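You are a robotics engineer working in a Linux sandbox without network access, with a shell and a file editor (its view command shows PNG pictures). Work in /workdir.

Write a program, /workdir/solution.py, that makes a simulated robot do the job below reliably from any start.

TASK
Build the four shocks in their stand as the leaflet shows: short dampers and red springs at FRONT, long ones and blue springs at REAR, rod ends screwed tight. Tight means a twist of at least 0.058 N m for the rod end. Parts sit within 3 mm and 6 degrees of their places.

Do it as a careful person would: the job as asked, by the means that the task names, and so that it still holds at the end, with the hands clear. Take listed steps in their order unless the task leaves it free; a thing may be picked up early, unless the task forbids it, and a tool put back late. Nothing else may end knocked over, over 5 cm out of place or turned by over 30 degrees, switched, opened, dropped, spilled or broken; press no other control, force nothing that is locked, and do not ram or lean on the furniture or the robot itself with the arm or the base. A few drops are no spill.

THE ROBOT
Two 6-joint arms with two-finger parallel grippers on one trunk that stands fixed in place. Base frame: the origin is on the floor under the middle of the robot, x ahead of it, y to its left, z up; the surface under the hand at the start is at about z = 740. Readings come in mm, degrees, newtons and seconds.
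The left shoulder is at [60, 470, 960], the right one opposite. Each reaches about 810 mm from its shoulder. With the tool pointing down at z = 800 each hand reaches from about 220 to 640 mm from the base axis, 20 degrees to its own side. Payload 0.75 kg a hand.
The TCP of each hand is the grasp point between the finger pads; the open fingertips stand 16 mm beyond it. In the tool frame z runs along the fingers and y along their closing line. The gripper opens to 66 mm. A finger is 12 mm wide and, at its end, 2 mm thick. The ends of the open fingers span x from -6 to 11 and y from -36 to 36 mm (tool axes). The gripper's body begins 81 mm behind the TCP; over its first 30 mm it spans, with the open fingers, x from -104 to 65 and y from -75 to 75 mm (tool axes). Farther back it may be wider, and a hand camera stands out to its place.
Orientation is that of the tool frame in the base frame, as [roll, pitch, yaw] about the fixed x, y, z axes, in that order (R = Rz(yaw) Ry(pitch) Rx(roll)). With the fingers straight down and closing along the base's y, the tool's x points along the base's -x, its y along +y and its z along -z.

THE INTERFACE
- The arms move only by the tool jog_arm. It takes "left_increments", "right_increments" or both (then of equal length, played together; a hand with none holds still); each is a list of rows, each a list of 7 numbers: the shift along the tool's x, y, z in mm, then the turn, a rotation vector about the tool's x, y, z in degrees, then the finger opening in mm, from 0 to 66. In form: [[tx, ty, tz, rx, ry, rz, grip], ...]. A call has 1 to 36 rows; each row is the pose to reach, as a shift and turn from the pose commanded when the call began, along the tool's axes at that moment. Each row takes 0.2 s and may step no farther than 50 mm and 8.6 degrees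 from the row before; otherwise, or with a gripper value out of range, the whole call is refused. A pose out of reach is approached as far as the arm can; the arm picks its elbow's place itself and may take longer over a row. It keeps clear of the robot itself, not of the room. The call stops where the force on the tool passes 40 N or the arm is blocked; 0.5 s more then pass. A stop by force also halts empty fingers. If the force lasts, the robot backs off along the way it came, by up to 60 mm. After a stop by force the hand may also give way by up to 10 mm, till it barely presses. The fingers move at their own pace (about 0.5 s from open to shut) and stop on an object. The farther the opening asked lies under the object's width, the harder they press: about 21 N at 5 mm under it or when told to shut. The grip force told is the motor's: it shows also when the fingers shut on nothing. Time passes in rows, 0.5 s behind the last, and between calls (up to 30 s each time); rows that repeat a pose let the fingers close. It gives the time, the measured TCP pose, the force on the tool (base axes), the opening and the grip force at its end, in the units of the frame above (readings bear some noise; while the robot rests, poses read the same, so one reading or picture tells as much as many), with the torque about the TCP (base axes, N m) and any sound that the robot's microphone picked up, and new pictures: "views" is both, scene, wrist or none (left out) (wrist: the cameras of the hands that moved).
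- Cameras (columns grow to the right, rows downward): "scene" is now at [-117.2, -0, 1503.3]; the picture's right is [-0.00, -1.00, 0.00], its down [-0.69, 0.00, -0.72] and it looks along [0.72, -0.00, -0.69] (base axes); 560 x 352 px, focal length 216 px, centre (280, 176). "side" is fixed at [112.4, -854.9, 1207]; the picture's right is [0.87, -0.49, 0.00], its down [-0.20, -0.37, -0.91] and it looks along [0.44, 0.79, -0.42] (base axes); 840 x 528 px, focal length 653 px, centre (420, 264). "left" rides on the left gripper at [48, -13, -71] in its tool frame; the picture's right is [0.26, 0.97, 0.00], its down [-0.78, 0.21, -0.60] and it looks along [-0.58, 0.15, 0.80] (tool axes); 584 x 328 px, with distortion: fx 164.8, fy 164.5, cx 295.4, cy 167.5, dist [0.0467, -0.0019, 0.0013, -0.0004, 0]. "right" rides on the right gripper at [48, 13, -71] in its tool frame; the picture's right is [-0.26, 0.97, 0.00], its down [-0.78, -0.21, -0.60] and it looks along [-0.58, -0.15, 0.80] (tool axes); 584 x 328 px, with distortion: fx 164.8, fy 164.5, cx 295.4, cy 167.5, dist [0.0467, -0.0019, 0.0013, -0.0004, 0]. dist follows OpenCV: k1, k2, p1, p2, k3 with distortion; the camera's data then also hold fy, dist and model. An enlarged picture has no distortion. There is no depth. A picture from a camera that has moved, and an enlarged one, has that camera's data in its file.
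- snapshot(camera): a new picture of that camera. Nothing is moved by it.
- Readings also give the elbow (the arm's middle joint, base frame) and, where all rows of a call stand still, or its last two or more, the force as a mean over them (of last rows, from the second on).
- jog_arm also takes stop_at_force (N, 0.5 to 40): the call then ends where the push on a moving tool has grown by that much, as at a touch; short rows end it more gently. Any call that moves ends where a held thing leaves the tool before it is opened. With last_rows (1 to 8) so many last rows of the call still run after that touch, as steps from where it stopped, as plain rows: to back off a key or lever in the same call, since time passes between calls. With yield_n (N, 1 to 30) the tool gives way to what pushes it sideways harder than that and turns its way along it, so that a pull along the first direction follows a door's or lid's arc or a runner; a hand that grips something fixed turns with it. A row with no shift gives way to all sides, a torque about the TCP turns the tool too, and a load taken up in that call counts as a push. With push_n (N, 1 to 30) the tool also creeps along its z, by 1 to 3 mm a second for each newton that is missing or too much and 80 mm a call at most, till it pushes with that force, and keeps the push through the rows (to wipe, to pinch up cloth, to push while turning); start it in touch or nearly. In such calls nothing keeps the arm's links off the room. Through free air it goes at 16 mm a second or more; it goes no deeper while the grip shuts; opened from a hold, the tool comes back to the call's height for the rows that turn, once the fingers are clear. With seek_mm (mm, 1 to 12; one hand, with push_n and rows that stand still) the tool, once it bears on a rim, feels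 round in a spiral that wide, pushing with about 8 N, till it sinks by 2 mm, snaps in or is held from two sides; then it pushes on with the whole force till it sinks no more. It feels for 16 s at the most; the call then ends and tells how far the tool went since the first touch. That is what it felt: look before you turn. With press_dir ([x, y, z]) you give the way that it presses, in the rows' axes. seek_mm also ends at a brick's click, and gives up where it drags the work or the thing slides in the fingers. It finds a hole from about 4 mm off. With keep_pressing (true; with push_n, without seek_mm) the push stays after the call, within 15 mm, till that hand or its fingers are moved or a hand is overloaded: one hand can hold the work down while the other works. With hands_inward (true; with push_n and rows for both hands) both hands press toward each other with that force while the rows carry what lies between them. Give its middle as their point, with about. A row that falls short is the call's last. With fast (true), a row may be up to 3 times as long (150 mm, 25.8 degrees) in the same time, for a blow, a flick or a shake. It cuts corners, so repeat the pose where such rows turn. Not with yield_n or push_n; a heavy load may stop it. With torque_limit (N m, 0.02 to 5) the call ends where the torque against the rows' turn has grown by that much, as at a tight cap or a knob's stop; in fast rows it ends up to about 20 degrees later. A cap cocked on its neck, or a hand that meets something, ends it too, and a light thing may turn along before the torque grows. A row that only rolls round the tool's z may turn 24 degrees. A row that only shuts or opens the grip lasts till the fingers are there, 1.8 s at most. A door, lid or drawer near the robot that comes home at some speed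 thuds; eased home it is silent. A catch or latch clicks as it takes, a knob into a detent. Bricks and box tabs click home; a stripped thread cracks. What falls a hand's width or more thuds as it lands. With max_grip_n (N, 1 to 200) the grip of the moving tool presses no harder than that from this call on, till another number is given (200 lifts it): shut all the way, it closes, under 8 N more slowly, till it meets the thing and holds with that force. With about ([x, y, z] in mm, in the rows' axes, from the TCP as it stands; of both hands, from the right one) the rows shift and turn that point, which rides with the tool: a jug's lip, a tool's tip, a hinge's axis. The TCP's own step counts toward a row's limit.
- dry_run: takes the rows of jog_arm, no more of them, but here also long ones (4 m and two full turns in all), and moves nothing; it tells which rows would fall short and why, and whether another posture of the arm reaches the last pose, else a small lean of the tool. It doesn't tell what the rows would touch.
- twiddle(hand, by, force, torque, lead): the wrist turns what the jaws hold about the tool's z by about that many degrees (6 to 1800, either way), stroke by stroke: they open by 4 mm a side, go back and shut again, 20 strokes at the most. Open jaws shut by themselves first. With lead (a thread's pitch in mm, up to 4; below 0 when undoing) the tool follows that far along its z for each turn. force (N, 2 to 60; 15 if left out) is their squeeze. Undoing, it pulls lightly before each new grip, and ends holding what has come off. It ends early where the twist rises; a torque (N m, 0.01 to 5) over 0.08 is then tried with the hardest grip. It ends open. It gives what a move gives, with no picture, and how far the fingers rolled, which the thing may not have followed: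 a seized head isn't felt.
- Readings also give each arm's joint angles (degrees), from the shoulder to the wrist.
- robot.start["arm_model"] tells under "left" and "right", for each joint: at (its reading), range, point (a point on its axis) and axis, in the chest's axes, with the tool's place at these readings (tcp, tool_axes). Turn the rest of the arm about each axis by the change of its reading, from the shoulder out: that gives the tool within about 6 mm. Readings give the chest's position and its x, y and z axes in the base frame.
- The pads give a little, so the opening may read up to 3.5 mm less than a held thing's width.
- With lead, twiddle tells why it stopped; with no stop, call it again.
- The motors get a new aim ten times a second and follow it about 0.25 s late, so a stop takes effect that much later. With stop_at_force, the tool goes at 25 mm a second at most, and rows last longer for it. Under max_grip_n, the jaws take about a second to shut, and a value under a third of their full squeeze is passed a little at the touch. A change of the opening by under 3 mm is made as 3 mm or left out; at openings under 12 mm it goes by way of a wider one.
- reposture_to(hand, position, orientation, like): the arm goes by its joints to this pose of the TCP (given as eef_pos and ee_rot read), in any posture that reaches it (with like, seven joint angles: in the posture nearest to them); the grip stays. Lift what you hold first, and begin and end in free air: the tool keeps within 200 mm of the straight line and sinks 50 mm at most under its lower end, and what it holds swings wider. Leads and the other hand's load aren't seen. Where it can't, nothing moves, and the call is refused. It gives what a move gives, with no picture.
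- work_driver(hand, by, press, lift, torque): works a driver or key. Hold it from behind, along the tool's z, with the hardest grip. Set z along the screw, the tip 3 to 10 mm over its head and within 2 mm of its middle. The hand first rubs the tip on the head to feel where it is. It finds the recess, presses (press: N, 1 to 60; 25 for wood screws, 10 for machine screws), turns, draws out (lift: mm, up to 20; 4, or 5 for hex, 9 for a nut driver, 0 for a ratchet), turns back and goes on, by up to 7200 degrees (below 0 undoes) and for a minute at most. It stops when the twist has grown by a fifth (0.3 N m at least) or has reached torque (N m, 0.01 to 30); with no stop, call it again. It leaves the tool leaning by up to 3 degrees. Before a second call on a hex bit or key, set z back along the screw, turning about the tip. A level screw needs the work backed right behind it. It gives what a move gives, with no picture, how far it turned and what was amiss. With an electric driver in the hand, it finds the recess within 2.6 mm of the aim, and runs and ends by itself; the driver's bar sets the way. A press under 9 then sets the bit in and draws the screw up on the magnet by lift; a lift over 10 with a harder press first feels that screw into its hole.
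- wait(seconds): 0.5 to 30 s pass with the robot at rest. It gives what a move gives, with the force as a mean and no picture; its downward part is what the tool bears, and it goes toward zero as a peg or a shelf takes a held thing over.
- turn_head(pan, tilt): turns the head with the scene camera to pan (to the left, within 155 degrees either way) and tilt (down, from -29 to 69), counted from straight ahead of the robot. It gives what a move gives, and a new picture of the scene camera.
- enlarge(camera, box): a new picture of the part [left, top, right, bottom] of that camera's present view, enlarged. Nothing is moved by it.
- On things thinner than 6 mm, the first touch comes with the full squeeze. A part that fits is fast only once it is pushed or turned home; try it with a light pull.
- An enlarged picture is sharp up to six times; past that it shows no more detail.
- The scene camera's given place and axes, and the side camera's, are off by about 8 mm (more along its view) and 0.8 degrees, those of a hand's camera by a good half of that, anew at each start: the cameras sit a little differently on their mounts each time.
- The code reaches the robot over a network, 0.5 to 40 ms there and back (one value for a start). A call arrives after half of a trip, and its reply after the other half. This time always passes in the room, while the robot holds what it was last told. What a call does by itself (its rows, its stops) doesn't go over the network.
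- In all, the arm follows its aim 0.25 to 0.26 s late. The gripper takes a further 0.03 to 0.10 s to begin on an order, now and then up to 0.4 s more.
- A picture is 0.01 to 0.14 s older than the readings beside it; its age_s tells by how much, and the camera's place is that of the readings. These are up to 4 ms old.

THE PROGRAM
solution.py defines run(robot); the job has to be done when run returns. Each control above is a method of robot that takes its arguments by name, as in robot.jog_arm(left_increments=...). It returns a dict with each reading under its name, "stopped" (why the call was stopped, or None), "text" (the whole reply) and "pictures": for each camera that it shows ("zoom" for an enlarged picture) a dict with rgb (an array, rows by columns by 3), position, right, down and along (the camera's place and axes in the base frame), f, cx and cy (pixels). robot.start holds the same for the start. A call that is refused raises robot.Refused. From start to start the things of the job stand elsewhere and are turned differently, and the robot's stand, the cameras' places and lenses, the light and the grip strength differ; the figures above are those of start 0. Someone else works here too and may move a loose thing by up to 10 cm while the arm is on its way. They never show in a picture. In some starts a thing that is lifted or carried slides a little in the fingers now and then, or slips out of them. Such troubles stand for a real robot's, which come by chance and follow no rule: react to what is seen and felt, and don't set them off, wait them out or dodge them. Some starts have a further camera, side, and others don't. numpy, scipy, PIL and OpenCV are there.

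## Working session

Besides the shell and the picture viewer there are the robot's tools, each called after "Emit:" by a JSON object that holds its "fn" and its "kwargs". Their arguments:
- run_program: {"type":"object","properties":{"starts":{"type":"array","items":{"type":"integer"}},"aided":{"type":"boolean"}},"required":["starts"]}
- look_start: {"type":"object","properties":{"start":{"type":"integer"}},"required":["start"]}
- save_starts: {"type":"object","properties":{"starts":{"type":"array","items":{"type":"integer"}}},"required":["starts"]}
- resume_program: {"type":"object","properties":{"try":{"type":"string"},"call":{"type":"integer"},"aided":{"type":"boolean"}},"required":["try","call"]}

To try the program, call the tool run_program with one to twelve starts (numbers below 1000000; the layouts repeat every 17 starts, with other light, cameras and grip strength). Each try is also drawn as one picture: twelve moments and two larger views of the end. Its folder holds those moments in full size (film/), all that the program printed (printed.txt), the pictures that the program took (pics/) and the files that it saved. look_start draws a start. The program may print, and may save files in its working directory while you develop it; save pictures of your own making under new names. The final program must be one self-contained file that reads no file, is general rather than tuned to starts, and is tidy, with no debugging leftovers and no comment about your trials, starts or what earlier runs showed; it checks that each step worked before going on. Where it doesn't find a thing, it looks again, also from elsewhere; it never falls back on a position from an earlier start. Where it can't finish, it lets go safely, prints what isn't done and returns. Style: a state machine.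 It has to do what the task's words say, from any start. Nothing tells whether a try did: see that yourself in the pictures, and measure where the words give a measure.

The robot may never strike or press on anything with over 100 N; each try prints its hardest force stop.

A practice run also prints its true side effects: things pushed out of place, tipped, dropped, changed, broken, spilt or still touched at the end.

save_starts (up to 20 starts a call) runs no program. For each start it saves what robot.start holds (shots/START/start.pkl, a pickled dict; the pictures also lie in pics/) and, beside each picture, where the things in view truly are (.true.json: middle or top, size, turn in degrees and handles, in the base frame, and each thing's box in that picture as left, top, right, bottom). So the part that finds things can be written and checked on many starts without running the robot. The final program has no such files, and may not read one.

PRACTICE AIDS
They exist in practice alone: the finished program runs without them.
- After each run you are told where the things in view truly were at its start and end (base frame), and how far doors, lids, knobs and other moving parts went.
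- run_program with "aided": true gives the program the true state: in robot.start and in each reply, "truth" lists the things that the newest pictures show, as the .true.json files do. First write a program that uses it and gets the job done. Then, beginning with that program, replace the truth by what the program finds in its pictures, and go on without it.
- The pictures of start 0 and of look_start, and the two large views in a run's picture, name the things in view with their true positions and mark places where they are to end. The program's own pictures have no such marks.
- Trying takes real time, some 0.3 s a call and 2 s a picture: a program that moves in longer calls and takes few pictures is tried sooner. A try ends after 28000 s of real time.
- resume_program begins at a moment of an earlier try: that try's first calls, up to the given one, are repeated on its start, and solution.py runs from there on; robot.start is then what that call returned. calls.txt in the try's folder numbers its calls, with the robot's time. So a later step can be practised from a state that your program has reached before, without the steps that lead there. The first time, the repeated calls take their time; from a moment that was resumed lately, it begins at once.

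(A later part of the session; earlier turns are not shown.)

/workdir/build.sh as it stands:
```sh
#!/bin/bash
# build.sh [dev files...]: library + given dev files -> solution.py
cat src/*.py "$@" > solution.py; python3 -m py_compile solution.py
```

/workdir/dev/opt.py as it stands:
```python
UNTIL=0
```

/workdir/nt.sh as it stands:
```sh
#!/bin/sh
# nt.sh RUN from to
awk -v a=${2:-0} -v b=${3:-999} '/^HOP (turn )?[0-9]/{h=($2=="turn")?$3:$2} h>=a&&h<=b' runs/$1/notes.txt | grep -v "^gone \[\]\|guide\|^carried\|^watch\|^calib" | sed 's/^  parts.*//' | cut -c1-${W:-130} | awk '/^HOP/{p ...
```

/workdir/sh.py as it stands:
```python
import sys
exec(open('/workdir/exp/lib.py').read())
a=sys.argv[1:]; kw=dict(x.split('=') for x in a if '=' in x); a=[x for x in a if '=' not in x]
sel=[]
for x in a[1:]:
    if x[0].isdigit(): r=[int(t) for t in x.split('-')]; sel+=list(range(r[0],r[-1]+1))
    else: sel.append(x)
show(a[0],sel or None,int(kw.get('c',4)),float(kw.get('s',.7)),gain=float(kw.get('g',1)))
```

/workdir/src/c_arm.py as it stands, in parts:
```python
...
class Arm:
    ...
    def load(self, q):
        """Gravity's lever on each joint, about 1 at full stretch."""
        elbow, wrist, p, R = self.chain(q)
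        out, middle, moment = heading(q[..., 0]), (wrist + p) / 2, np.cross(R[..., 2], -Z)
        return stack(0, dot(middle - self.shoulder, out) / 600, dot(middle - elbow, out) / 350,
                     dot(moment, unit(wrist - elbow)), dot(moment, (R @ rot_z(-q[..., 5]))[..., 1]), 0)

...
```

```bash
cd /workdir; sed -n '/def hardship/,/def put_away/p;/def way_out/,/def next_hop/p' src/f_plan.py
```

```text
    def hardship(self, part, obstacles):
        """How hard it is to get at the part where it lies."""
        far = min(norm((part.p - arm.shoulder)[:2]) for arm in self.arms)
        costs = [hold_costs(arm, obstacles, part).min() for arm in self.arms]
        costs += [self.pinch(part, obstacles).cost + 10] if part.kind == "rod end" else []
        return min(40, *costs) + max(abs(far - 450) - 120, 0) / 4

    def nudge(self, part):
        """A hop that pushes a low part to where it is easier to get at."""
        bench, floor, beads, best = self.bench, part.floor(), part.beads(), Hop()
        obstacles, tools = bench.obstacles(part), attitude(SPINS[::2], np.arange(-30.0, 61.0, 10.0)[:, None]).reshape(-1, 3, 3)
        before = self.hardship(part, obstacles)
        for way in heading(SPINS[::2]):
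            goal = part.moved(part.p + NUDGE * way, part.R)
            goal.p[2] += min(bench.floor(goal.at(part.middle)) - floor, 0)
            track = beads[:, None, :3] + np.arange(8, NUDGE, 4)[:, None] * way
            pegs = norm((track[:, :, None] - obstacles.pegs)[..., :2]).min((1, 2), initial=np.inf) - obstacles.PEG
            if (np.minimum(obstacles.clearance(track, floor), pegs) < np.minimum(beads[:, 3], obstacles.ROOM) - 1.5).any():
                continue
            gain, start = before - self.hardship(goal, obstacles), behind(part, way, tools)
            for arm in self.arms * int(gain > 5):
                cost = np.max([access_cost(arm, obstacles, start + step * way, tools, NUDGE_OPENING, floor)
                               for step in np.linspace(0, NUDGE + 4, 5)], 0)
                cost += 8 * np.abs(tools[..., 1] @ way) + self.shunned(part, tools) + 20 * ramp(gain, 40, 0)
                if cost.min() < best.cost:
                    best = Nudge(cost.min(), arm, part, part.R.T @ tools[cost.argmin()], goal)
        return best

    def put_away(self, arm):
    def way_out(self, part, fetch=False):
        """The part's route; where that is poor, a pinch of a lying rod end or a nudge of a low part."""
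        hop = self.route(part, fetch)
        if hop.cost > 50 and part.kind == "rod end" and not part.upright():
            pinch = self.pinch(part, self.bench.obstacles(part))
            hop = pinch._replace(cost=50 + pinch.cost) if 50 + pinch.cost < hop.cost else hop
        if hop.cost > 60 and (part.kind == "cup" or not part.upright()):
            nudge = self.nudge(part)
            hop = nudge._replace(cost=60 + nudge.cost / 5) if nudge.arm and 60 + nudge.cost / 5 < hop.cost else hop
        return hop

    def next_hop(self, kind):
```

```bash
cd /workdir; echo "UNTIL=999" > dev/opt.py; ./build.sh dev/hooks.py dev/opt.py
```

```text
(no output)
```

Emit:
{"fn": "run_program", "kwargs": {"starts": [37,40,44,45,47,48,49,50]}}

```text
start 37: the program ran to its end; ended at 2883 s after 2105 calls; force stops 0; side effects: none; picture: runs/051_start37/film.png
truly, at the start (base frame, mm): short damper middle [605.0, 248.0, 801.0], turned -100.0 degrees; red spring middle [645.0, 128.0, 769.0], turned -111.0 degrees; spring cup middle [712.0, -240.0, 747.0], turned 115.0 degrees; short damper middle [606.0, 344.0, 801.0], turned -93.0 degrees; red spring middle [503.0, 310.0, 769.0], turned 16.0 degrees; spring cup middle [496.0, 50.0, 747.0], turned 97.0 degrees; long damper middle [605.0, 296.0, 809.0], turned -86.0 degrees; blue spring middle [425.0, 101.0, 777.0], turned 51.0 degrees; spring cup middle [389.0, -129.0, 747.0], turned 166.0 degrees; long damper middle [604.0, 200.0, 809.0], turned -79.0 degrees; blue spring middle [468.0, 249.0, 777.0], turned 110.0 degrees; spring cup middle [518.0, -366.0, 747.0], turned 93.0 degrees; rod end middle [573.0, -176.0, 766.0], turned -80.0 degrees; rod end middle [597.0, -200.0, 759.0],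 turned 76.0 degrees; rod end middle [631.0, -299.0, 759.0], turned -52.0 degrees; rod end middle [625.0, -433.0, 745.0], turned 135.0 degrees
truly, at the end (base frame, mm): short damper middle [555.0, 84.0, 805.0], turned -92.0 degrees; red spring middle [555.0, 84.0, 814.0], turned -92.0 degrees; spring cup middle [555.0, -84.0, 862.0], turned 129.0 degrees; short damper middle [555.0, 28.0, 805.0], turned -91.0 degrees; red spring middle [555.0, 28.0, 814.0], turned 139.0 degrees; spring cup middle [555.0, 83.0, 846.0], turned 117.0 degrees; long damper middle [555.0, -84.0, 813.0], turned -94.0 degrees; blue spring middle [554.0, -84.0, 822.0], turned 24.0 degrees; spring cup middle [555.0, 27.0, 846.0], turned 169.0 degrees; long damper middle [555.0, -28.0, 813.0], turned -89.0 degrees; blue spring middle [555.0, -29.0, 822.0], turned -10.0 degrees; spring cup middle [555.0, -28.0, 862.0], turned -11.0 degrees; rod end middle [555.0, -84.0, 881.0], turned -79.0 degrees; rod end middle [555.0, -28.0, 881.0], turned 51.0 degrees; rod end middle [555.0, 28.0, 865.0], turned -64.0 degrees; rod end middle [555.0, 84.0, 865.0], turned -48.0 degrees
hops 27 calls 2105 1357 s cpu 118 [] [] []

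start 40: the program ran to its end; ended at 2498 s after 1948 calls; force stops 0; side effects: none; picture: runs/051_start40/film.png
truly, at the start (base frame, mm): short damper middle [586.0, 290.0, 801.0], turned -98.0 degrees; red spring middle [507.0, 216.0, 769.0], turned -60.0 degrees; spring cup middle [445.0, 44.0, 747.0], turned -109.0 degrees; short damper middle [585.0, 386.0, 801.0], turned -91.0 degrees; red spring middle [505.0, 410.0, 769.0], turned 6.0 degrees; spring cup middle [571.0, -100.0, 747.0], turned 92.0 degrees; long damper middle [586.0, 338.0, 809.0], turned -84.0 degrees; blue spring middle [566.0, 143.0, 777.0], turned 72.0 degrees; spring cup middle [502.0, -365.0, 747.0], turned -138.0 degrees; long damper middle [587.0, 242.0, 809.0], turned -77.0 degrees; blue spring middle [556.0, 187.0, 777.0], turned 96.0 degrees; spring cup middle [561.0, -223.0, 747.0], turned 30.0 degrees; rod end middle [575.0, -165.0, 745.0], turned -156.0 degrees; rod end middle [712.0, -204.0, 759.0], turned -8.0 degrees; rod end middle [692.0, -248.0, 766.0], turned -120.0 degrees; rod end middle [574.0, -355.0, 745.0], turned 47.0 degrees
truly, at the end (base frame, mm): short damper middle [505.0, 84.0, 805.0], turned -92.0 degrees; red spring middle [505.0, 84.0, 814.0], turned -69.0 degrees; spring cup middle [505.0, -28.0, 862.0], turned 54.0 degrees; short damper middle [505.0, 28.0, 805.0], turned -90.0 degrees; red spring middle [504.0, 29.0, 814.0], turned 118.0 degrees; spring cup middle [505.0, 84.0, 846.0], turned 50.0 degrees; long damper middle [505.0, -28.0, 813.0], turned -94.0 degrees; blue spring middle [505.0, -28.0, 822.0], turned 176.0 degrees; spring cup middle [505.0, 28.0, 846.0], turned -27.0 degrees; long damper middle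 [505.0, -84.0, 813.0], turned -90.0 degrees; blue spring middle [505.0, -84.0, 822.0], turned 114.0 degrees; spring cup middle [505.0, -84.0, 862.0], turned 53.0 degrees; rod end middle [505.0, 84.0, 865.0], turned -180.0 degrees; rod end middle [730.0, -190.0, 759.0], turned -26.0 degrees; rod end middle [505.0, -84.0, 881.0], turned 94.0 degrees; rod end middle [505.0, -28.0, 881.0], turned 87.0 degrees
Not done: shock 2 from the front lacks its rod end.
hops 27 calls 1948 1269 s cpu 174 [] [] []

start 44: the program ran to its end; ended at 2637 s after 1951 calls; force stops 0; side effects: none; picture: runs/051_start44/film.png
truly, at the start (base frame, mm): short damper middle [594.0, 217.0, 801.0], turned -91.0 degrees; red spring middle [412.0, 276.0, 769.0], turned -96.0 degrees; spring cup middle [394.0, -22.0, 747.0], turned 95.0 degrees; short damper middle [581.0, 312.0, 801.0], turned -84.0 degrees; red spring middle [416.0, 445.0, 769.0], turned -14.0 degrees; spring cup middle [308.0, -237.0, 747.0], turned -71.0 degrees; long damper middle [588.0, 265.0, 809.0], turned -77.0 degrees; blue spring middle [426.0, 213.0, 777.0], turned 160.0 degrees; spring cup middle [303.0, 38.0, 747.0], turned -56.0 degrees; long damper middle [601.0, 170.0, 809.0], turned -70.0 degrees; blue spring middle [546.0, 392.0, 777.0], turned 151.0 degrees; spring cup middle [739.0, -298.0, 747.0], turned -151.0 degrees; rod end middle [458.0, -152.0, 766.0], turned -91.0 degrees; rod end middle [460.0, -202.0, 759.0], turned 90.0 degrees; rod end middle [474.0, -235.0, 766.0], turned -71.0 degrees; rod end middle [581.0, -326.0, 745.0], turned 44.0 degrees
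truly, at the end (base frame, mm): short damper middle [505.0, 78.0, 805.0], turned -93.0 degrees; red spring middle [505.0, 78.0, 814.0], turned 139.0 degrees; spring cup middle [505.0, 78.0, 846.0], turned 16.0 degrees; short damper middle [505.0, 134.0, 805.0], turned -93.0 degrees; red spring middle [505.0, 134.0, 814.0], turned -116.0 degrees; spring cup middle [505.0, 22.0, 862.0], turned 34.0 degrees; long damper middle [505.0, -34.0, 813.0], turned -94.0 degrees; blue spring middle [505.0, -33.0, 822.0], turned 68.0 degrees; spring cup middle [505.0, -34.0, 862.0], turned 7.0 degrees; long damper middle [505.0, 22.0, 813.0], turned -93.0 degrees; blue spring middle [506.0, 22.0, 822.0], turned 65.0 degrees; spring cup middle [505.0, 134.0, 846.0], turned -142.0 degrees; rod end middle [505.0, -34.0, 881.0], turned -123.0 degrees; rod end middle [505.0, 22.0, 881.0], turned -51.0 degrees; rod end middle [505.0, 78.0, 865.0], turned -17.0 degrees; rod end middle [505.0, 134.0, 865.0], turned 165.0 degrees
hops 24 calls 1951 1251 s cpu 107 [] [] []

start 45: the program ran to its end; ended at 2645 s after 1840 calls; force stops 0; side effects: none; picture: runs/051_start45/film.png
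truly, at the start (base frame, mm): short damper middle [614.0, 229.0, 801.0], turned -116.0 degrees; red spring middle [397.0, 123.0, 769.0], turned -67.0 degrees; spring cup middle [607.0, -5.0, 747.0], turned 79.0 degrees; short damper middle [642.0, 321.0, 801.0], turned -109.0 degrees; red spring middle [456.0, 287.0, 769.0], turned -18.0 degrees; spring cup middle [552.0, -263.0, 747.0], turned 71.0 degrees; long damper middle [628.0, 275.0, 809.0], turned -102.0 degrees; blue spring middle [362.0, 68.0, 777.0], turned 1.0 degrees; spring cup middle [581.0, -151.0, 747.0], turned -105.0 degrees; long damper middle [599.0, 183.0, 809.0], turned -95.0 degrees; blue spring middle [432.0, 200.0, 777.0], turned 113.0 degrees; spring cup middle [355.0, -157.0, 747.0], turned -175.0 degrees; rod end middle [561.0, -216.0, 745.0], turned 158.0 degrees; rod end middle [459.0, -272.0, 766.0], turned -81.0 degrees; rod end middle [467.0, -314.0, 766.0], turned -71.0 degrees; rod end middle [475.0, -355.0, 766.0], turned -61.0 degrees
truly, at the end (base frame, mm): short damper middle [505.0, 34.0, 805.0], turned -94.0 degrees; red spring middle [506.0, 34.0, 814.0], turned -154.0 degrees; spring cup middle [505.0, 34.0, 846.0], turned 136.0 degrees; short damper middle [505.0, -22.0, 805.0], turned -94.0 degrees; red spring middle [505.0, -22.0, 814.0], turned 89.0 degrees; spring cup middle [505.0, -134.0, 862.0], turned 71.0 degrees; long damper middle [505.0, -78.0, 813.0], turned -93.0 degrees; blue spring middle [505.0, -78.0, 822.0], turned -74.0 degrees; spring cup middle [504.0, -22.0, 846.0], turned 147.0 degrees; long damper middle [505.0, -134.0, 813.0], turned -94.0 degrees; blue spring middle [504.0, -134.0, 822.0], turned 57.0 degrees; spring cup middle [505.0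, -78.0, 862.0], turned -15.0 degrees; rod end middle [505.0, -22.0, 865.0], turned -54.0 degrees; rod end middle [505.0, -134.0, 881.0], turned -62.0 degrees; rod end middle [505.0, 34.0, 865.0], turned -76.0 degrees; rod end middle [505.0, -78.0, 881.0], turned 107.0 degrees
hops 24 calls 1840 1231 s cpu 102 [] [] []

start 47: the program ran to its end; ended at 2484 s after 1732 calls; force stops 0; side effects: none; picture: runs/051_start47/film.png
truly, at the start (base frame, mm): short damper middle [618.0, 170.0, 801.0], turned -90.0 degrees; red spring middle [460.0, 184.0, 769.0], turned -67.0 degrees; spring cup middle [595.0, -106.0, 747.0], turned -141.0 degrees; short damper middle [602.0, 265.0, 801.0], turned -83.0 degrees; red spring middle [503.0, 386.0, 769.0], turned -2.0 degrees; spring cup middle [613.0, -50.0, 747.0], turned 101.0 degrees; long damper middle [610.0, 217.0, 809.0], turned -76.0 degrees; blue spring middle [400.0, 124.0, 777.0], turned 80.0 degrees; spring cup middle [371.0, -222.0, 747.0], turned 12.0 degrees; long damper middle [626.0, 123.0, 809.0], turned -69.0 degrees; blue spring middle [380.0, 322.0, 777.0], turned 102.0 degrees; spring cup middle [645.0, -302.0, 747.0], turned 177.0 degrees; rod end middle [527.0, -253.0, 766.0], turned -110.0 degrees; rod end middle [521.0, -295.0, 766.0], turned -100.0 degrees; rod end middle [472.0, -347.0, 747.0], turned 51.0 degrees; rod end middle [510.0, -378.0, 766.0], turned -80.0 degrees
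truly, at the end (base frame, mm): short damper middle [505.0, 84.0, 805.0], turned -93.0 degrees; red spring middle [505.0, 84.0, 814.0], turned -33.0 degrees; spring cup middle [505.0, 28.0, 846.0], turned 178.0 degrees; short damper middle [505.0, 28.0, 805.0], turned -93.0 degrees; red spring middle [505.0, 27.0, 814.0], turned 117.0 degrees; spring cup middle [505.0, -28.0, 862.0], turned 82.0 degrees; long damper middle [505.0, -84.0, 813.0], turned -94.0 degrees; blue spring middle [505.0, -28.0, 822.0], turned 18.0 degrees; spring cup middle [505.0, 84.0, 846.0], turned 177.0 degrees; long damper middle [505.0, -28.0, 813.0], turned -94.0 degrees; blue spring middle [504.0, -84.0, 822.0], turned -133.0 degrees; spring cup middle [505.0, -84.0, 862.0], turned -105.0 degrees; rod end middle [505.0, -28.0, 881.0], turned -109.0 degrees; rod end middle [505.0, -84.0, 881.0], turned -110.0 degrees; rod end middle [505.0, 28.0, 865.0], turned 154.0 degrees; rod end middle [505.0, 84.0, 865.0], turned -14.0 degrees
hops 21 calls 1732 1131 s cpu 83 [] [] []

start 48: the program ran to its end; ended at 2820 s after 2115 calls; force stops 0; side effects: none; picture: runs/051_start48/film.png
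truly, at the start (base frame, mm): short damper middle [606.0, 223.0, 801.0], turned -102.0 degrees; red spring middle [405.0, 235.0, 769.0], turned -50.0 degrees; spring cup middle [441.0, -3.0, 747.0], turned 111.0 degrees; short damper middle [611.0, 319.0, 801.0], turned -95.0 degrees; red spring middle [541.0, 408.0, 769.0], turned -47.0 degrees; spring cup middle [368.0, 30.0, 747.0], turned 40.0 degrees; long damper middle [609.0, 271.0, 809.0], turned -88.0 degrees; blue spring middle [528.0, 207.0, 777.0], turned 27.0 degrees; spring cup middle [614.0, -118.0, 747.0], turned -18.0 degrees; long damper middle [603.0, 176.0, 809.0], turned -81.0 degrees; blue spring middle [349.0, 176.0, 777.0], turned 84.0 degrees; spring cup middle [405.0, -244.0, 747.0], turned -101.0 degrees; rod end middle [535.0, -191.0, 766.0], turned -118.0 degrees; rod end middle [536.0, -237.0, 759.0], turned -170.0 degrees; rod end middle [512.0, -272.0, 766.0], turned -98.0 degrees; rod end middle [591.0, -396.0, 745.0], turned 81.0 degrees
truly, at the end (base frame, mm): short damper middle [505.0, 28.0, 805.0], turned -93.0 degrees; red spring middle [505.0, 30.0, 814.0], turned 21.0 degrees; spring cup middle [505.0, -84.0, 862.0], turned 81.0 degrees; short damper middle [505.0, 84.0, 805.0], turned -90.0 degrees; red spring middle [505.0, 85.0, 814.0], turned -114.0 degrees; spring cup middle [505.0, 84.0, 846.0], turned 66.0 degrees; long damper middle [505.0, -28.0, 813.0], turned -91.0 degrees; blue spring middle [505.0, -85.0, 822.0], turned 52.0 degrees; spring cup middle [504.0, -28.0, 862.0], turned -49.0 degrees; long damper middle [505.0, -84.0, 813.0], turned -91.0 degrees; blue spring middle [504.0, -28.0, 822.0], turned -13.0 degrees; spring cup middle [505.0, 27.0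, 846.0], turned 50.0 degrees; rod end middle [505.0, 84.0, 865.0], turned 40.0 degrees; rod end middle [505.0, -28.0, 881.0], turned 42.0 degrees; rod end middle [505.0, -84.0, 881.0], turned -58.0 degrees; rod end middle [505.0, 28.0, 866.0], turned 73.0 degrees
hops 30 calls 2115 1395 s cpu 153 [] ["SOUND 880 heard: thud ['rise', 'move', 'glide', 'send']"] []

start 49: the program ran to its end; ended at 1238 s after 2087 calls; force stops 0; side effects: none; picture: runs/051_start49/film.png
truly, at the start (base frame, mm): short damper middle [569.0, 220.0, 801.0], turned -111.0 degrees; red spring middle [445.0, 241.0, 769.0], turned -101.0 degrees; spring cup middle [574.0, -54.0, 747.0], turned 89.0 degrees; short damper middle [589.0, 314.0, 801.0], turned -104.0 degrees; red spring middle [480.0, 347.0, 769.0], turned -9.0 degrees; spring cup middle [435.0, -255.0, 747.0], turned -145.0 degrees; long damper middle [579.0, 267.0, 809.0], turned -97.0 degrees; blue spring middle [348.0, 80.0, 777.0], turned 37.0 degrees; spring cup middle [481.0, -306.0, 747.0], turned -163.0 degrees; long damper middle [558.0, 173.0, 809.0], turned -90.0 degrees; blue spring middle [409.0, 158.0, 777.0], turned 114.0 degrees; spring cup middle [363.0, -373.0, 747.0], turned -34.0 degrees; rod end middle [570.0, -168.0, 745.0], turned 71.0 degrees; rod end middle [588.0, -321.0, 766.0], turned -94.0 degrees; rod end middle [587.0, -363.0, 766.0], turned -84.0 degrees; rod end middle [586.0, -405.0, 766.0], turned -74.0 degrees
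truly, at the end (base frame, mm): short damper middle [505.0, 34.0, 805.0], turned -93.0 degrees; red spring middle [445.0, 241.0, 769.0], turned -101.0 degrees; spring cup middle [420.0, 0.0, 747.0], turned 104.0 degrees; short damper middle [505.0, -22.0, 805.0], turned -90.0 degrees; red spring middle [480.0, 347.0, 769.0], turned -9.0 degrees; spring cup middle [435.0, -255.0, 747.0], turned -145.0 degrees; long damper middle [505.0, -78.0, 813.0], turned -90.0 degrees; blue spring middle [348.0, 80.0, 777.0], turned 37.0 degrees; spring cup middle [481.0, -306.0, 747.0], turned -163.0 degrees; long damper middle [342.0, -148.0, 751.0], turned -5.0 degrees; blue spring middle [409.0, 158.0, 777.0], turned 114.0 degrees; spring cup middle [363.0, -373.0, 747.0], turned -34.0 degrees; rod end middle [363.0, -143.0, 745.0], turned -149.0 degrees; rod end middle [588.0, -321.0, 766.0], turned -94.0 degrees; rod end middle [587.0, -363.0, 766.0], turned -84.0 degrees; rod end middle [586.0, -405.0, 766.0], turned -74.0 degrees
Not done: shock 1 from the front lacks its spring, cup, rod end.
Not done: shock 2 from the front lacks its spring, cup, rod end.
Not done: shock 3 from the front lacks its spring, cup, rod end.
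Not done: shock 4 from the front lacks its damper, spring, cup, rod end.
hops 16 calls 2087 951 s cpu 222 ['place the long damper does not go home', 'pick the long damper is not where it was', 'pick the long damper is not where it was'] [] []

start 50: the program ran to its end; ended at 2596 s after 1873 calls; force stops 1, the hardest at 40 N; side effects: none; picture: runs/051_start50/film.png
truly, at the start (base frame, mm): short damper middle [563.0, 230.0, 801.0], turned -110.0 degrees; red spring middle [383.0, 235.0, 769.0], turned -79.0 degrees; spring cup middle [459.0, -351.0, 747.0], turned -62.0 degrees; short damper middle [582.0, 324.0, 801.0], turned -103.0 degrees; red spring middle [500.0, 396.0, 769.0], turned -14.0 degrees; spring cup middle [535.0, -193.0, 747.0], turned -132.0 degrees; long damper middle [572.0, 277.0, 809.0], turned -96.0 degrees; blue spring middle [377.0, 136.0, 777.0], turned 45.0 degrees; spring cup middle [406.0, 7.0, 747.0], turned 88.0 degrees; long damper middle [553.0, 183.0, 809.0], turned -89.0 degrees; blue spring middle [417.0, 189.0, 777.0], turned 112.0 degrees; spring cup middle [710.0, -220.0, 747.0], turned -35.0 degrees; rod end middle [588.0, -82.0, 745.0], turned 66.0 degrees; rod end middle [570.0, -293.0, 766.0], turned -81.0 degrees; rod end middle [578.0, -334.0, 766.0], turned -71.0 degrees; rod end middle [602.0, -371.0, 759.0], turned 120.0 degrees
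truly, at the end (base frame, mm): short damper middle [505.0, 84.0, 805.0], turned -93.0 degrees; red spring middle [505.0, 27.0, 814.0], turned 34.0 degrees; spring cup middle [505.0, 84.0, 846.0], turned 105.0 degrees; short damper middle [505.0, 28.0, 805.0], turned -93.0 degrees; red spring middle [505.0, 85.0, 814.0], turned -44.0 degrees; spring cup middle [505.0, -28.0, 862.0], turned -28.0 degrees; long damper middle [505.0, -28.0, 813.0], turned -92.0 degrees; blue spring middle [504.0, -27.0, 822.0], turned -21.0 degrees; spring cup middle [505.0, -84.0, 862.0], turned 81.0 degrees; long damper middle [505.0, -84.0, 813.0], turned -94.0 degrees; blue spring middle [504.0, -84.0, 822.0], turned 142.0 degrees; spring cup middle [505.0, 34.0, 846.0], turned -58.0 degrees; rod end middle [505.0, 84.0, 865.0], turned 165.0 degrees; rod end middle [505.0, -28.0, 881.0], turned -91.0 degrees; rod end middle [505.0, -84.0, 881.0], turned -84.0 degrees; rod end middle [505.0, 28.0, 865.0], turned -72.0 degrees
hops 22 calls 1873 1239 s cpu 90 ['survey the right arm was held up: stopped in row 17 (right hand): the force on the', 'recover it found no way there; nothing moved', 'survey the left arm was held up: it fell short'] ['STOPPED 679 stopped in row 17 (right hand): the force on the tool passed its limit at 40 N (the readings are f'] []
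```

```bash
cd /workdir; grep -n "^HOP\|TROUBLE\|STOPPED" runs/051_start50/notes.txt | cut -c1-200; W=160 ./nt.sh 051_start50 11 16
```

```text
7:HOP 1 e_(593,-84) RP12 -112/-30>45/-30(350,-205)_ c55 @114
16:HOP 2 D(572,277) L -94/50>-82/50#2 c7 @179
30:HOP 3 D(553,183) L -94/40>-82/40#1 c39 @238
44:HOP 4 D(505,28) R 8/45>8/45#3 c4 @296
55:HOP 5 d(562,230) L -19/25>-7/25#0 c1 @350
69:HOP 6 d(581,324) L -26/30>-15/30#1 c7 @410
80:HOP 7 s(500,396) L 30/20>-37/20#0 c2 @463
89:HOP 8 S(377,136) R 75/40>15/40#2 c2 @516
98:HOP 9 s(383,234) L -150/35>-15/35#1 c2 @572
107:HOP 10 S(417,189) R 53/55>113/55#3 c9 @627
116:STOPPED 679 stopped in row 17 (right hand): the force on the tool passed its limit at 40 N (the readings are from after the stop) (hand on the other arm); the com ['park', 'go_to', 'travel', 'swin
117:TROUBLE survey the right arm was held up: stopped in row 17 (right hand): the force on the tool passed its limit at 40 N (the readings are from after the stop) (hand on the other arm); the command
118:TROUBLE recover it found no way there; nothing moved
119:HOP 11 c(406,7) R 52/25>38/25#3 c2 @690
128:HOP 12 c(535,-192) R 63/30>45/30#2 c3 @743
137:HOP 13 c(710,-219) R 22/40>15/40#1 c5 @801
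146:HOP 14 c(459,-350) R -114/50>30/50#0 c8 @852
155:HOP 15 e(578,-333) R 22/20>90/20#3 c2 @902
170:HOP 16 e(570,-292) R 12/25>90/25#2 c9 @1089
185:HOP 17 e_(351,-206) R 133/-35>120/60(355,-70) c16 @1282
194:TROUBLE survey the left arm was held up: it fell short
195:HOP 18 e(353,-69) L -60/25>8/25#0 c1 @1334
210:HOP 19 e_(607,-367) R 35/5>30/5(355,-280)_ c32 @1526
220:HOP 20 e_(356,-280) R 26/-40>-60/55(355,-140) c20 @1630
230:HOP 21 e(356,-141) L -60/35>8/35#1 c6 @1682

HOP 11 c(406,7) R 52/25>38/25#3 c2 @690; sight 0.94 0.99 (0,-0.1,0.1) (0,0,-0.1); reach 0.87; grip 23.9; gauge 0.70 0.94 (0.3,0,-0.1) (-0.1,0.6,0); depth 19.4 24:(-0.6,-0.6,1.0)(1.3,-0.4,-19.4); check 0.73 0.89 (0.2,-0.1,-0.3) (0,-0.4,0); 
HOP 12 c(535,-192) R 63/30>45/30#2 c3 @743; sight 0.97 1.00 (-0.1,-0.1,0.1) (0,0.0,0.1); reach 0.76; grip 23.2; gauge 0.77 0.96 (0.5,0.2,-0.2) (-0.2,0.4,0); depth 18.8 26:(0.2,-0.3,2.4)(5.1,-0.5,-18.8); check 0.42 0.52 (-2.9,0.2,1.0) (1.4,-1.6,0); 
HOP 13 c(710,-219) R 22/40>15/40#1 c5 @801; sight 0.94 0.99 (0,0.0,-0.2) (0,0,0.4); reach 0.42; grip 23.9; gauge 0.76 0.94 (0.4,-0.1,-0.1) (-0.3,0.5,0); depth 16.6 22:(-0.1,-0.4,1.4)(2.0,0.6,-16.6); check 0.76 0.95 (-0.2,0.5,-0.1) (0.1,-0.3,0); 
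HOP 14 c(459,-350) R -114/50>30/50#0 c8 @852; sight 0.88 1.0 (0,0.3,0) (0,0,0.5); reach 0.83; grip 23.6; gauge 0.73 0.88 (-0.1,-0.3,-0.1) (-0.3,0.4,0); depth 16.9 21:(-0.4,-0.4,2.4)(1.9,-0.8,-16.9); check 0.66 0.87 (0.4,-0.4,-0.4) (0.1,-0.4,0); 
HOP 15 e(578,-333) R 22/20>90/20#3 c2 @902; sight 1.0 1.0 (-0.3,0.3,-0.4) (0,0,-3.2); reach 0.43; grip 12.7; gauge 0.90 0.99 (0.8,-0.6,-0.2) (-0.2,-2.0,6.0); depth 2.1 15:(-0.2,0.1,0.2)(1.6,1.1,-2.1); first (0.4,0.2,-0.6) 12.7; screwed 24 2 ;    86>0 e1.0 g7.1/7.1 t-5 | 86>0 e1.4 g12.7/12.7 t-2 | 86>0 e1.5 g6.8/6.8 t1 | 86>0 e1.3 g12.7/12.7 t2 | 86>0 e0.8 g7.4/7.4 t-2 | 86>0 e0.8 g12.7/12.7 t1 | 86>0; seated 1.0 1.0 (0.2,-0.1,-0.5) 0.20; 
HOP 16 e(570,-292) R 12/25>90/25#2 c9 @1089; sight 1.0 1.0 (-1.4,-0.9,-0.2) (0,0.0,-3.7); reach 0.81; grip 12.7; gauge 0.95 0.84 (-0.1,-0.7,0.1) (0.8,-0.5,0.1); depth 1.4 15:(0.1,0.4,2.4)(2.8,1.4,-1.4); first (-0.8,0.3,-1.0) 12.7; screwed 24 2 ;    86>0 e1.0 g7.1/7.1 t3 | 86>0 e1.1 g12.7/12.7 t4 | 86>0 e1.4 g6.8/6.8 t-3 | 86>0 e1.4 g12.7/12.7 t7 | 86>0 e1.2 g6.8/6.8 t1 | 86>1 e1.1 g12.7/12.7 t0 | 87>0 e; seated 1.0 1.0 (0.1,0.1,-0.3) 0.29; 
```

```bash
cd /workdir; W=150 ./nt.sh 051_start49 1 12 | cut -c1-1500
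```

```text
HOP 1 c(574,-54) R 15/30>30/30(420,0) c16 @117; sight 0.94 0.98 (0,-0.1,-0.1) (0,0.0,0.4); reach 0.29; grip 23.4; gauge 0.78 0.97 (0.6,0,0.1) (-0.3,-0.2,0); depth 0.07 15:(1.3,-0.2,2.4)(0.8,-0.6,-0.1); check 0.93 0.90 (0.6,0.4,-0.5) (0,-0.5,0); 
HOP 2 e_(576,-169) R -20/15>75/15(355,-140)_ c30 @161; sight 0.94 1.0 (0,-0.2,-0.6) (0,0,0.7); reach 0.87; grip 12.5; laid -0.11; search 2 []; 
HOP 3 D(578,267) L -87/50>-75/50#2 c17 @221; sight 0.81 0.82 (0,-0.3,0.1) (0,0.0,0); reach 0.35; grip 17.9; gauge 0.97 0.90 (-0.1,0.2,0.6) (0.2,-1.0,8.8); gauge 0.95 0.92 (0,0,0.0) (0.1,0.2,1.8); depth 2.7 27:(-0.4,0.5,1.5)(0.3,-0.5,-2.7); gauge 0.99 0.95 (0.3,0.2,0.1) (0.3,-0.5,2.6); depth 1.9 15:(0.5,0.2,1.2)(1.5,-0.3,-1.9); gauge 0.93 0.92 (-0.7,1.7,-1.8) (1.2,0.7,0.9); depth 3.1 14:(0.2,-0.2,1.9)(-0.2,-0.5,-3.1); gauge 0.92 0.94 (-0.2,0.1,0.2) (0.3,0.1,-1.9); depth 14.3 32:(-2.8,-0.6,1.4)(2.8,-1.9,-14.3); check 0.91 0.88 (-0.4,-0.4,-0.2) (0,0.1,0); 
HOP 4 D(558,173) L -95/50>-82/50#1 c37 @354; sight 0.80 0.83 (0.3,0.1,0.1) (0,0,0); reach 0.83; grip 17.9; gauge 0.98 0.97 (-1.7,-0.5,1.5) (-0.2,0.3,5.0); depth 2.7 17:(-2.5,0.3,2.3)(-0.2,-1.3,-2.7); gauge 0.97 0.96 (-0.4,0.9,-0.1) (0.7,0.4,1.0); depth 3.4 23:(-3.5,-0.8,0.6)(0.2,-1.4,-3.4); gauge 0.93 0.95 (0.1,0.8,0.2) (0.8,-0.1,1.6); depth -0.34 10:(-5.2,-1.2,1.8)(-4.2,-0.6,0.3); gauge 0.89 0.86 (0,-0.1,0) (-0.2,0.3,-2.0); depth 2.9 24:(-3.8,-0.9,2.3)(-0.1,-0.9,-2.9); gauge 0.95 0.93 (0.2,0.1,-0.1) (0.3,-0.4,0.5); depth -0.32 9:(-5.6,-1.2,2.3)(-4.6,-0.2,0.3); TROUBLE place the long damper does not go home; 
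HOP away D(504,-20) LP66 -88/51>98/-40(357,-148)_ c8 @490; laid -6.9; search 10 [('long damper', 1)]; 
HOP 5 d(568,220) L -80/30>-67/30#0 c3 @675; sight 0.80 0.85 (0.5,-0.3,0) (0,0.0,0); reach 1.8; grip 17.9; gauge 0.97 0.94 (-0.9,0.4,0.3) (-0.1,-0.7,-4.0); depth 14.7 31:(-5.4,-0.6,2.0)(0.6,-0.8,-14.7); check 0.88 0.79 (-0.2,-0.2,-0.2) (-0.1,0.6,0); 
HOP 6 d(589,313) L -35/35>-22/35#1 c19 @733; sight 0.75 0.76 (0,0.1,0) (0,0.0,0); reach 0.72; grip 17.9; gauge 0.97 0.96 (-1.3,-0.4,0.4) (0,-0.1,-2.7); depth 14.8 21:(-2.8,0.1,0.8)(0.9,0.2,-14.8); check 0.86 0.81 (0.3,-0.4,-0.2) (-0.1,0.7,0); search 10 [('long damper', 1)]; search 8 []; 
HOP 9 D_(346,-147) RN 90/0>90/0(346,-177)_ c60 @1097; sight 0.44 0.56 (8.8,5.8,0.3) (5.5,-10.7,27.1); TROUBLE pick the long damper is not where it was; search 6 []; 
HOP 10 D_(346,-147) RN -45/0>-45/0(324,-126)_ c60 @1207; sight 0.60 0.90 (0,0.7,0.2) (-3.0,11.6,-1.1); reach 0.60; search 10 [('long damper', 1)]; search 10 []; 
HOP 12 D_(341,-143) RN -60/0>-60/0(326,-117)_ c60 @1560; sight 0.64 0.75 (0.1,0.5,0.4) (-9.2,34.7,-3.7); 
```

```bash
cd /workdir; sed -n '107,118p;185,195p;230,260p' runs/051_start50/notes.txt | cut -c1-1700; python3 - <<'EOF'
import pickle
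P=pickle.load(open('/workdir/runs/051_start50/log.pkl','rb'))[0]
print([k for k in P if ' h21 ' in k or ' h13 ' in k or ' h12 ' in k])
EOF
```

```text
HOP 10 S(417,189) R 53/55>113/55#3 c9 @627
sight 0.99 1.0 (0.2,-0.1,-0.1) (0.0,-0.0,-0.0)
reach 0.59
grip 23.9
carried 23.9
watch 0.00 200.0 10.1
gauge 0.76 0.76 (0.5,1.2,0.9) (2.6,0.6,-0.0)
depth 47.9 23:(-0.8,0.3,-0.2)(-1.0,-0.2,-23.4)
check 0.90 0.89 (2.8,-1.2,-1.4) (0.1,2.8,0.0)
STOPPED 679 stopped in row 17 (right hand): the force on the tool passed its limit at 40 N (the readings are from after the stop) (hand on the other arm); the com ['park', 'go_to', 'travel', 'swing', 'glide', 'send']
TROUBLE survey the right arm was held up: stopped in row 17 (right hand): the force on the tool passed its limit at 40 N (the readings are from after the stop) (hand on the other arm); the commanded pose is now the measured one
TROUBLE recover it found no way there; nothing moved
HOP 17 e_(351,-206) R 133/-35>120/60(355,-70) c16 @1282
sight 0.94 1.0 (0.1,0.2,-0.3) (-0.0,-0.0,-0.1)
reach 1.4
grip 12.7
carried 12.7
watch -127.5 150.0 8.5
gauge 0.87 0.96 (0.6,-0.5,-0.4) (-1.1,-0.4,-3.4)
depth -0.05 15:(0.7,1.4,1.9)(0.5,1.0,0.1)
check 0.92 1.0 (-1.6,0.6,-1.2) (-0.0,0.2,-4.5)
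TROUBLE survey the left arm was held up: it fell short
HOP 18 e(353,-69) L -60/25>8/25#0 c1 @1334
HOP 21 e(356,-141) L -60/35>8/35#1 c6 @1682
sight 0.94 1.0 (0.7,1.0,-0.4) (0.0,-0.0,10.8)
reach 0.62
grip 12.7
carried 12.7
watch 75.0 260.0 12.1
 guide 0.95 (-0.1,0.1,-0.3)
 guide 0.77 (-0.1,-0.5,-0.0)
gauge 0.97 0.96 (-0.5,-1.1,-0.3) (-3.3,-0.1,-8.2)
depth 2.3 16:(0.8,-0.5,1.4)(2.5,1.7,-2.3)
first (0.1,-0.7,-0.7) 12.7
screwed 25 2 
   3>-82 e1.0 g7.1/7.1 t-4 | 4>-82 e0.5 g12.7/12.7 t-7 | 4>-82 e0.5 g7.1/7.1 t-4 | 4>-82 e1.4 g12.7/12.7 t0 | 4>-82 e1.2 g6.8/6.8 t1 | 4>-82 e1.0 g12.7/12.7 t-1 | 4>-82 e1.0 g7.1/6.8 t1 | 4>-82 e1.1 g12.7/12.7 t-5 | 4>-82 e0.4 g7.4/7.1 t-2 | 4>-82 e0.6 g12.7/12.7 t-5 | 4>-82 e0.7 g7.1/7.1 t-3 | 4>-82 e1.1 g12.7/12.7 t1 | 4>-82 e0.6 g7.1/7.1 t0 | 4>-83 e1.1 g12.7/12.7 t-1 | 3>-82 e1.1 g7.1/6.8 t-2 | 4>-82 e1.1 g12.7/12.7 t-4 | 4>-82 e1.1 g7.1/7.1 t-6 | 4>-82 e0.9 g12.7/12.7 t-5 | 4>-82 e1.0 g7.1/6.8 t-3 | 4>-82 e0.6 g12.7/12.7 t-5,1,-4,-4,-4,-4,3 | 4>-82 e0.7 g7.1/6.8 t-8,-8,-4,-3,-7,-3,-2 | 4>-82 e0.8 g12.7/12.7 t-2,-3,-1,-7,1,-2,-3 | 4>-82 e0.4 g7.1/7.1 t-7,-5,-7,-6,-1,4,1 | 4>-82 e0.9 g12.7/12.7 t5,4,6,6,5,7,12 | 4>-81 e1.1 g7.8/7.8 t5,11,8,9,13,9,15 MET | 5>-1 e1.6 g13.6/13.9 t16 MET
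watch 60.0 260.0 9.9
seated 0.97 0.99 (0.1,-0.5,-0.1) 0.59
['89 h12 sight', '90 h12 held', '91 h12 held', '92 h12 down', '93 h12 check', '94 h12 check', '95 h13 sight', '96 h13 held', '97 h13 held', '98 h13 down', '99 h13 check', '100 h13 check', '150 h21 sight', '151 h21 guide', '152 h21 guide', '153 h21 held', '154 h21 held', '155 h21 down', '156 h21 seated', '157 h21 seated']
```

```bash
cd /workdir; python3 sh.py 051_start50 99 151 153 155 156 157 c=3 s=.9
```

```text
(no output)
```

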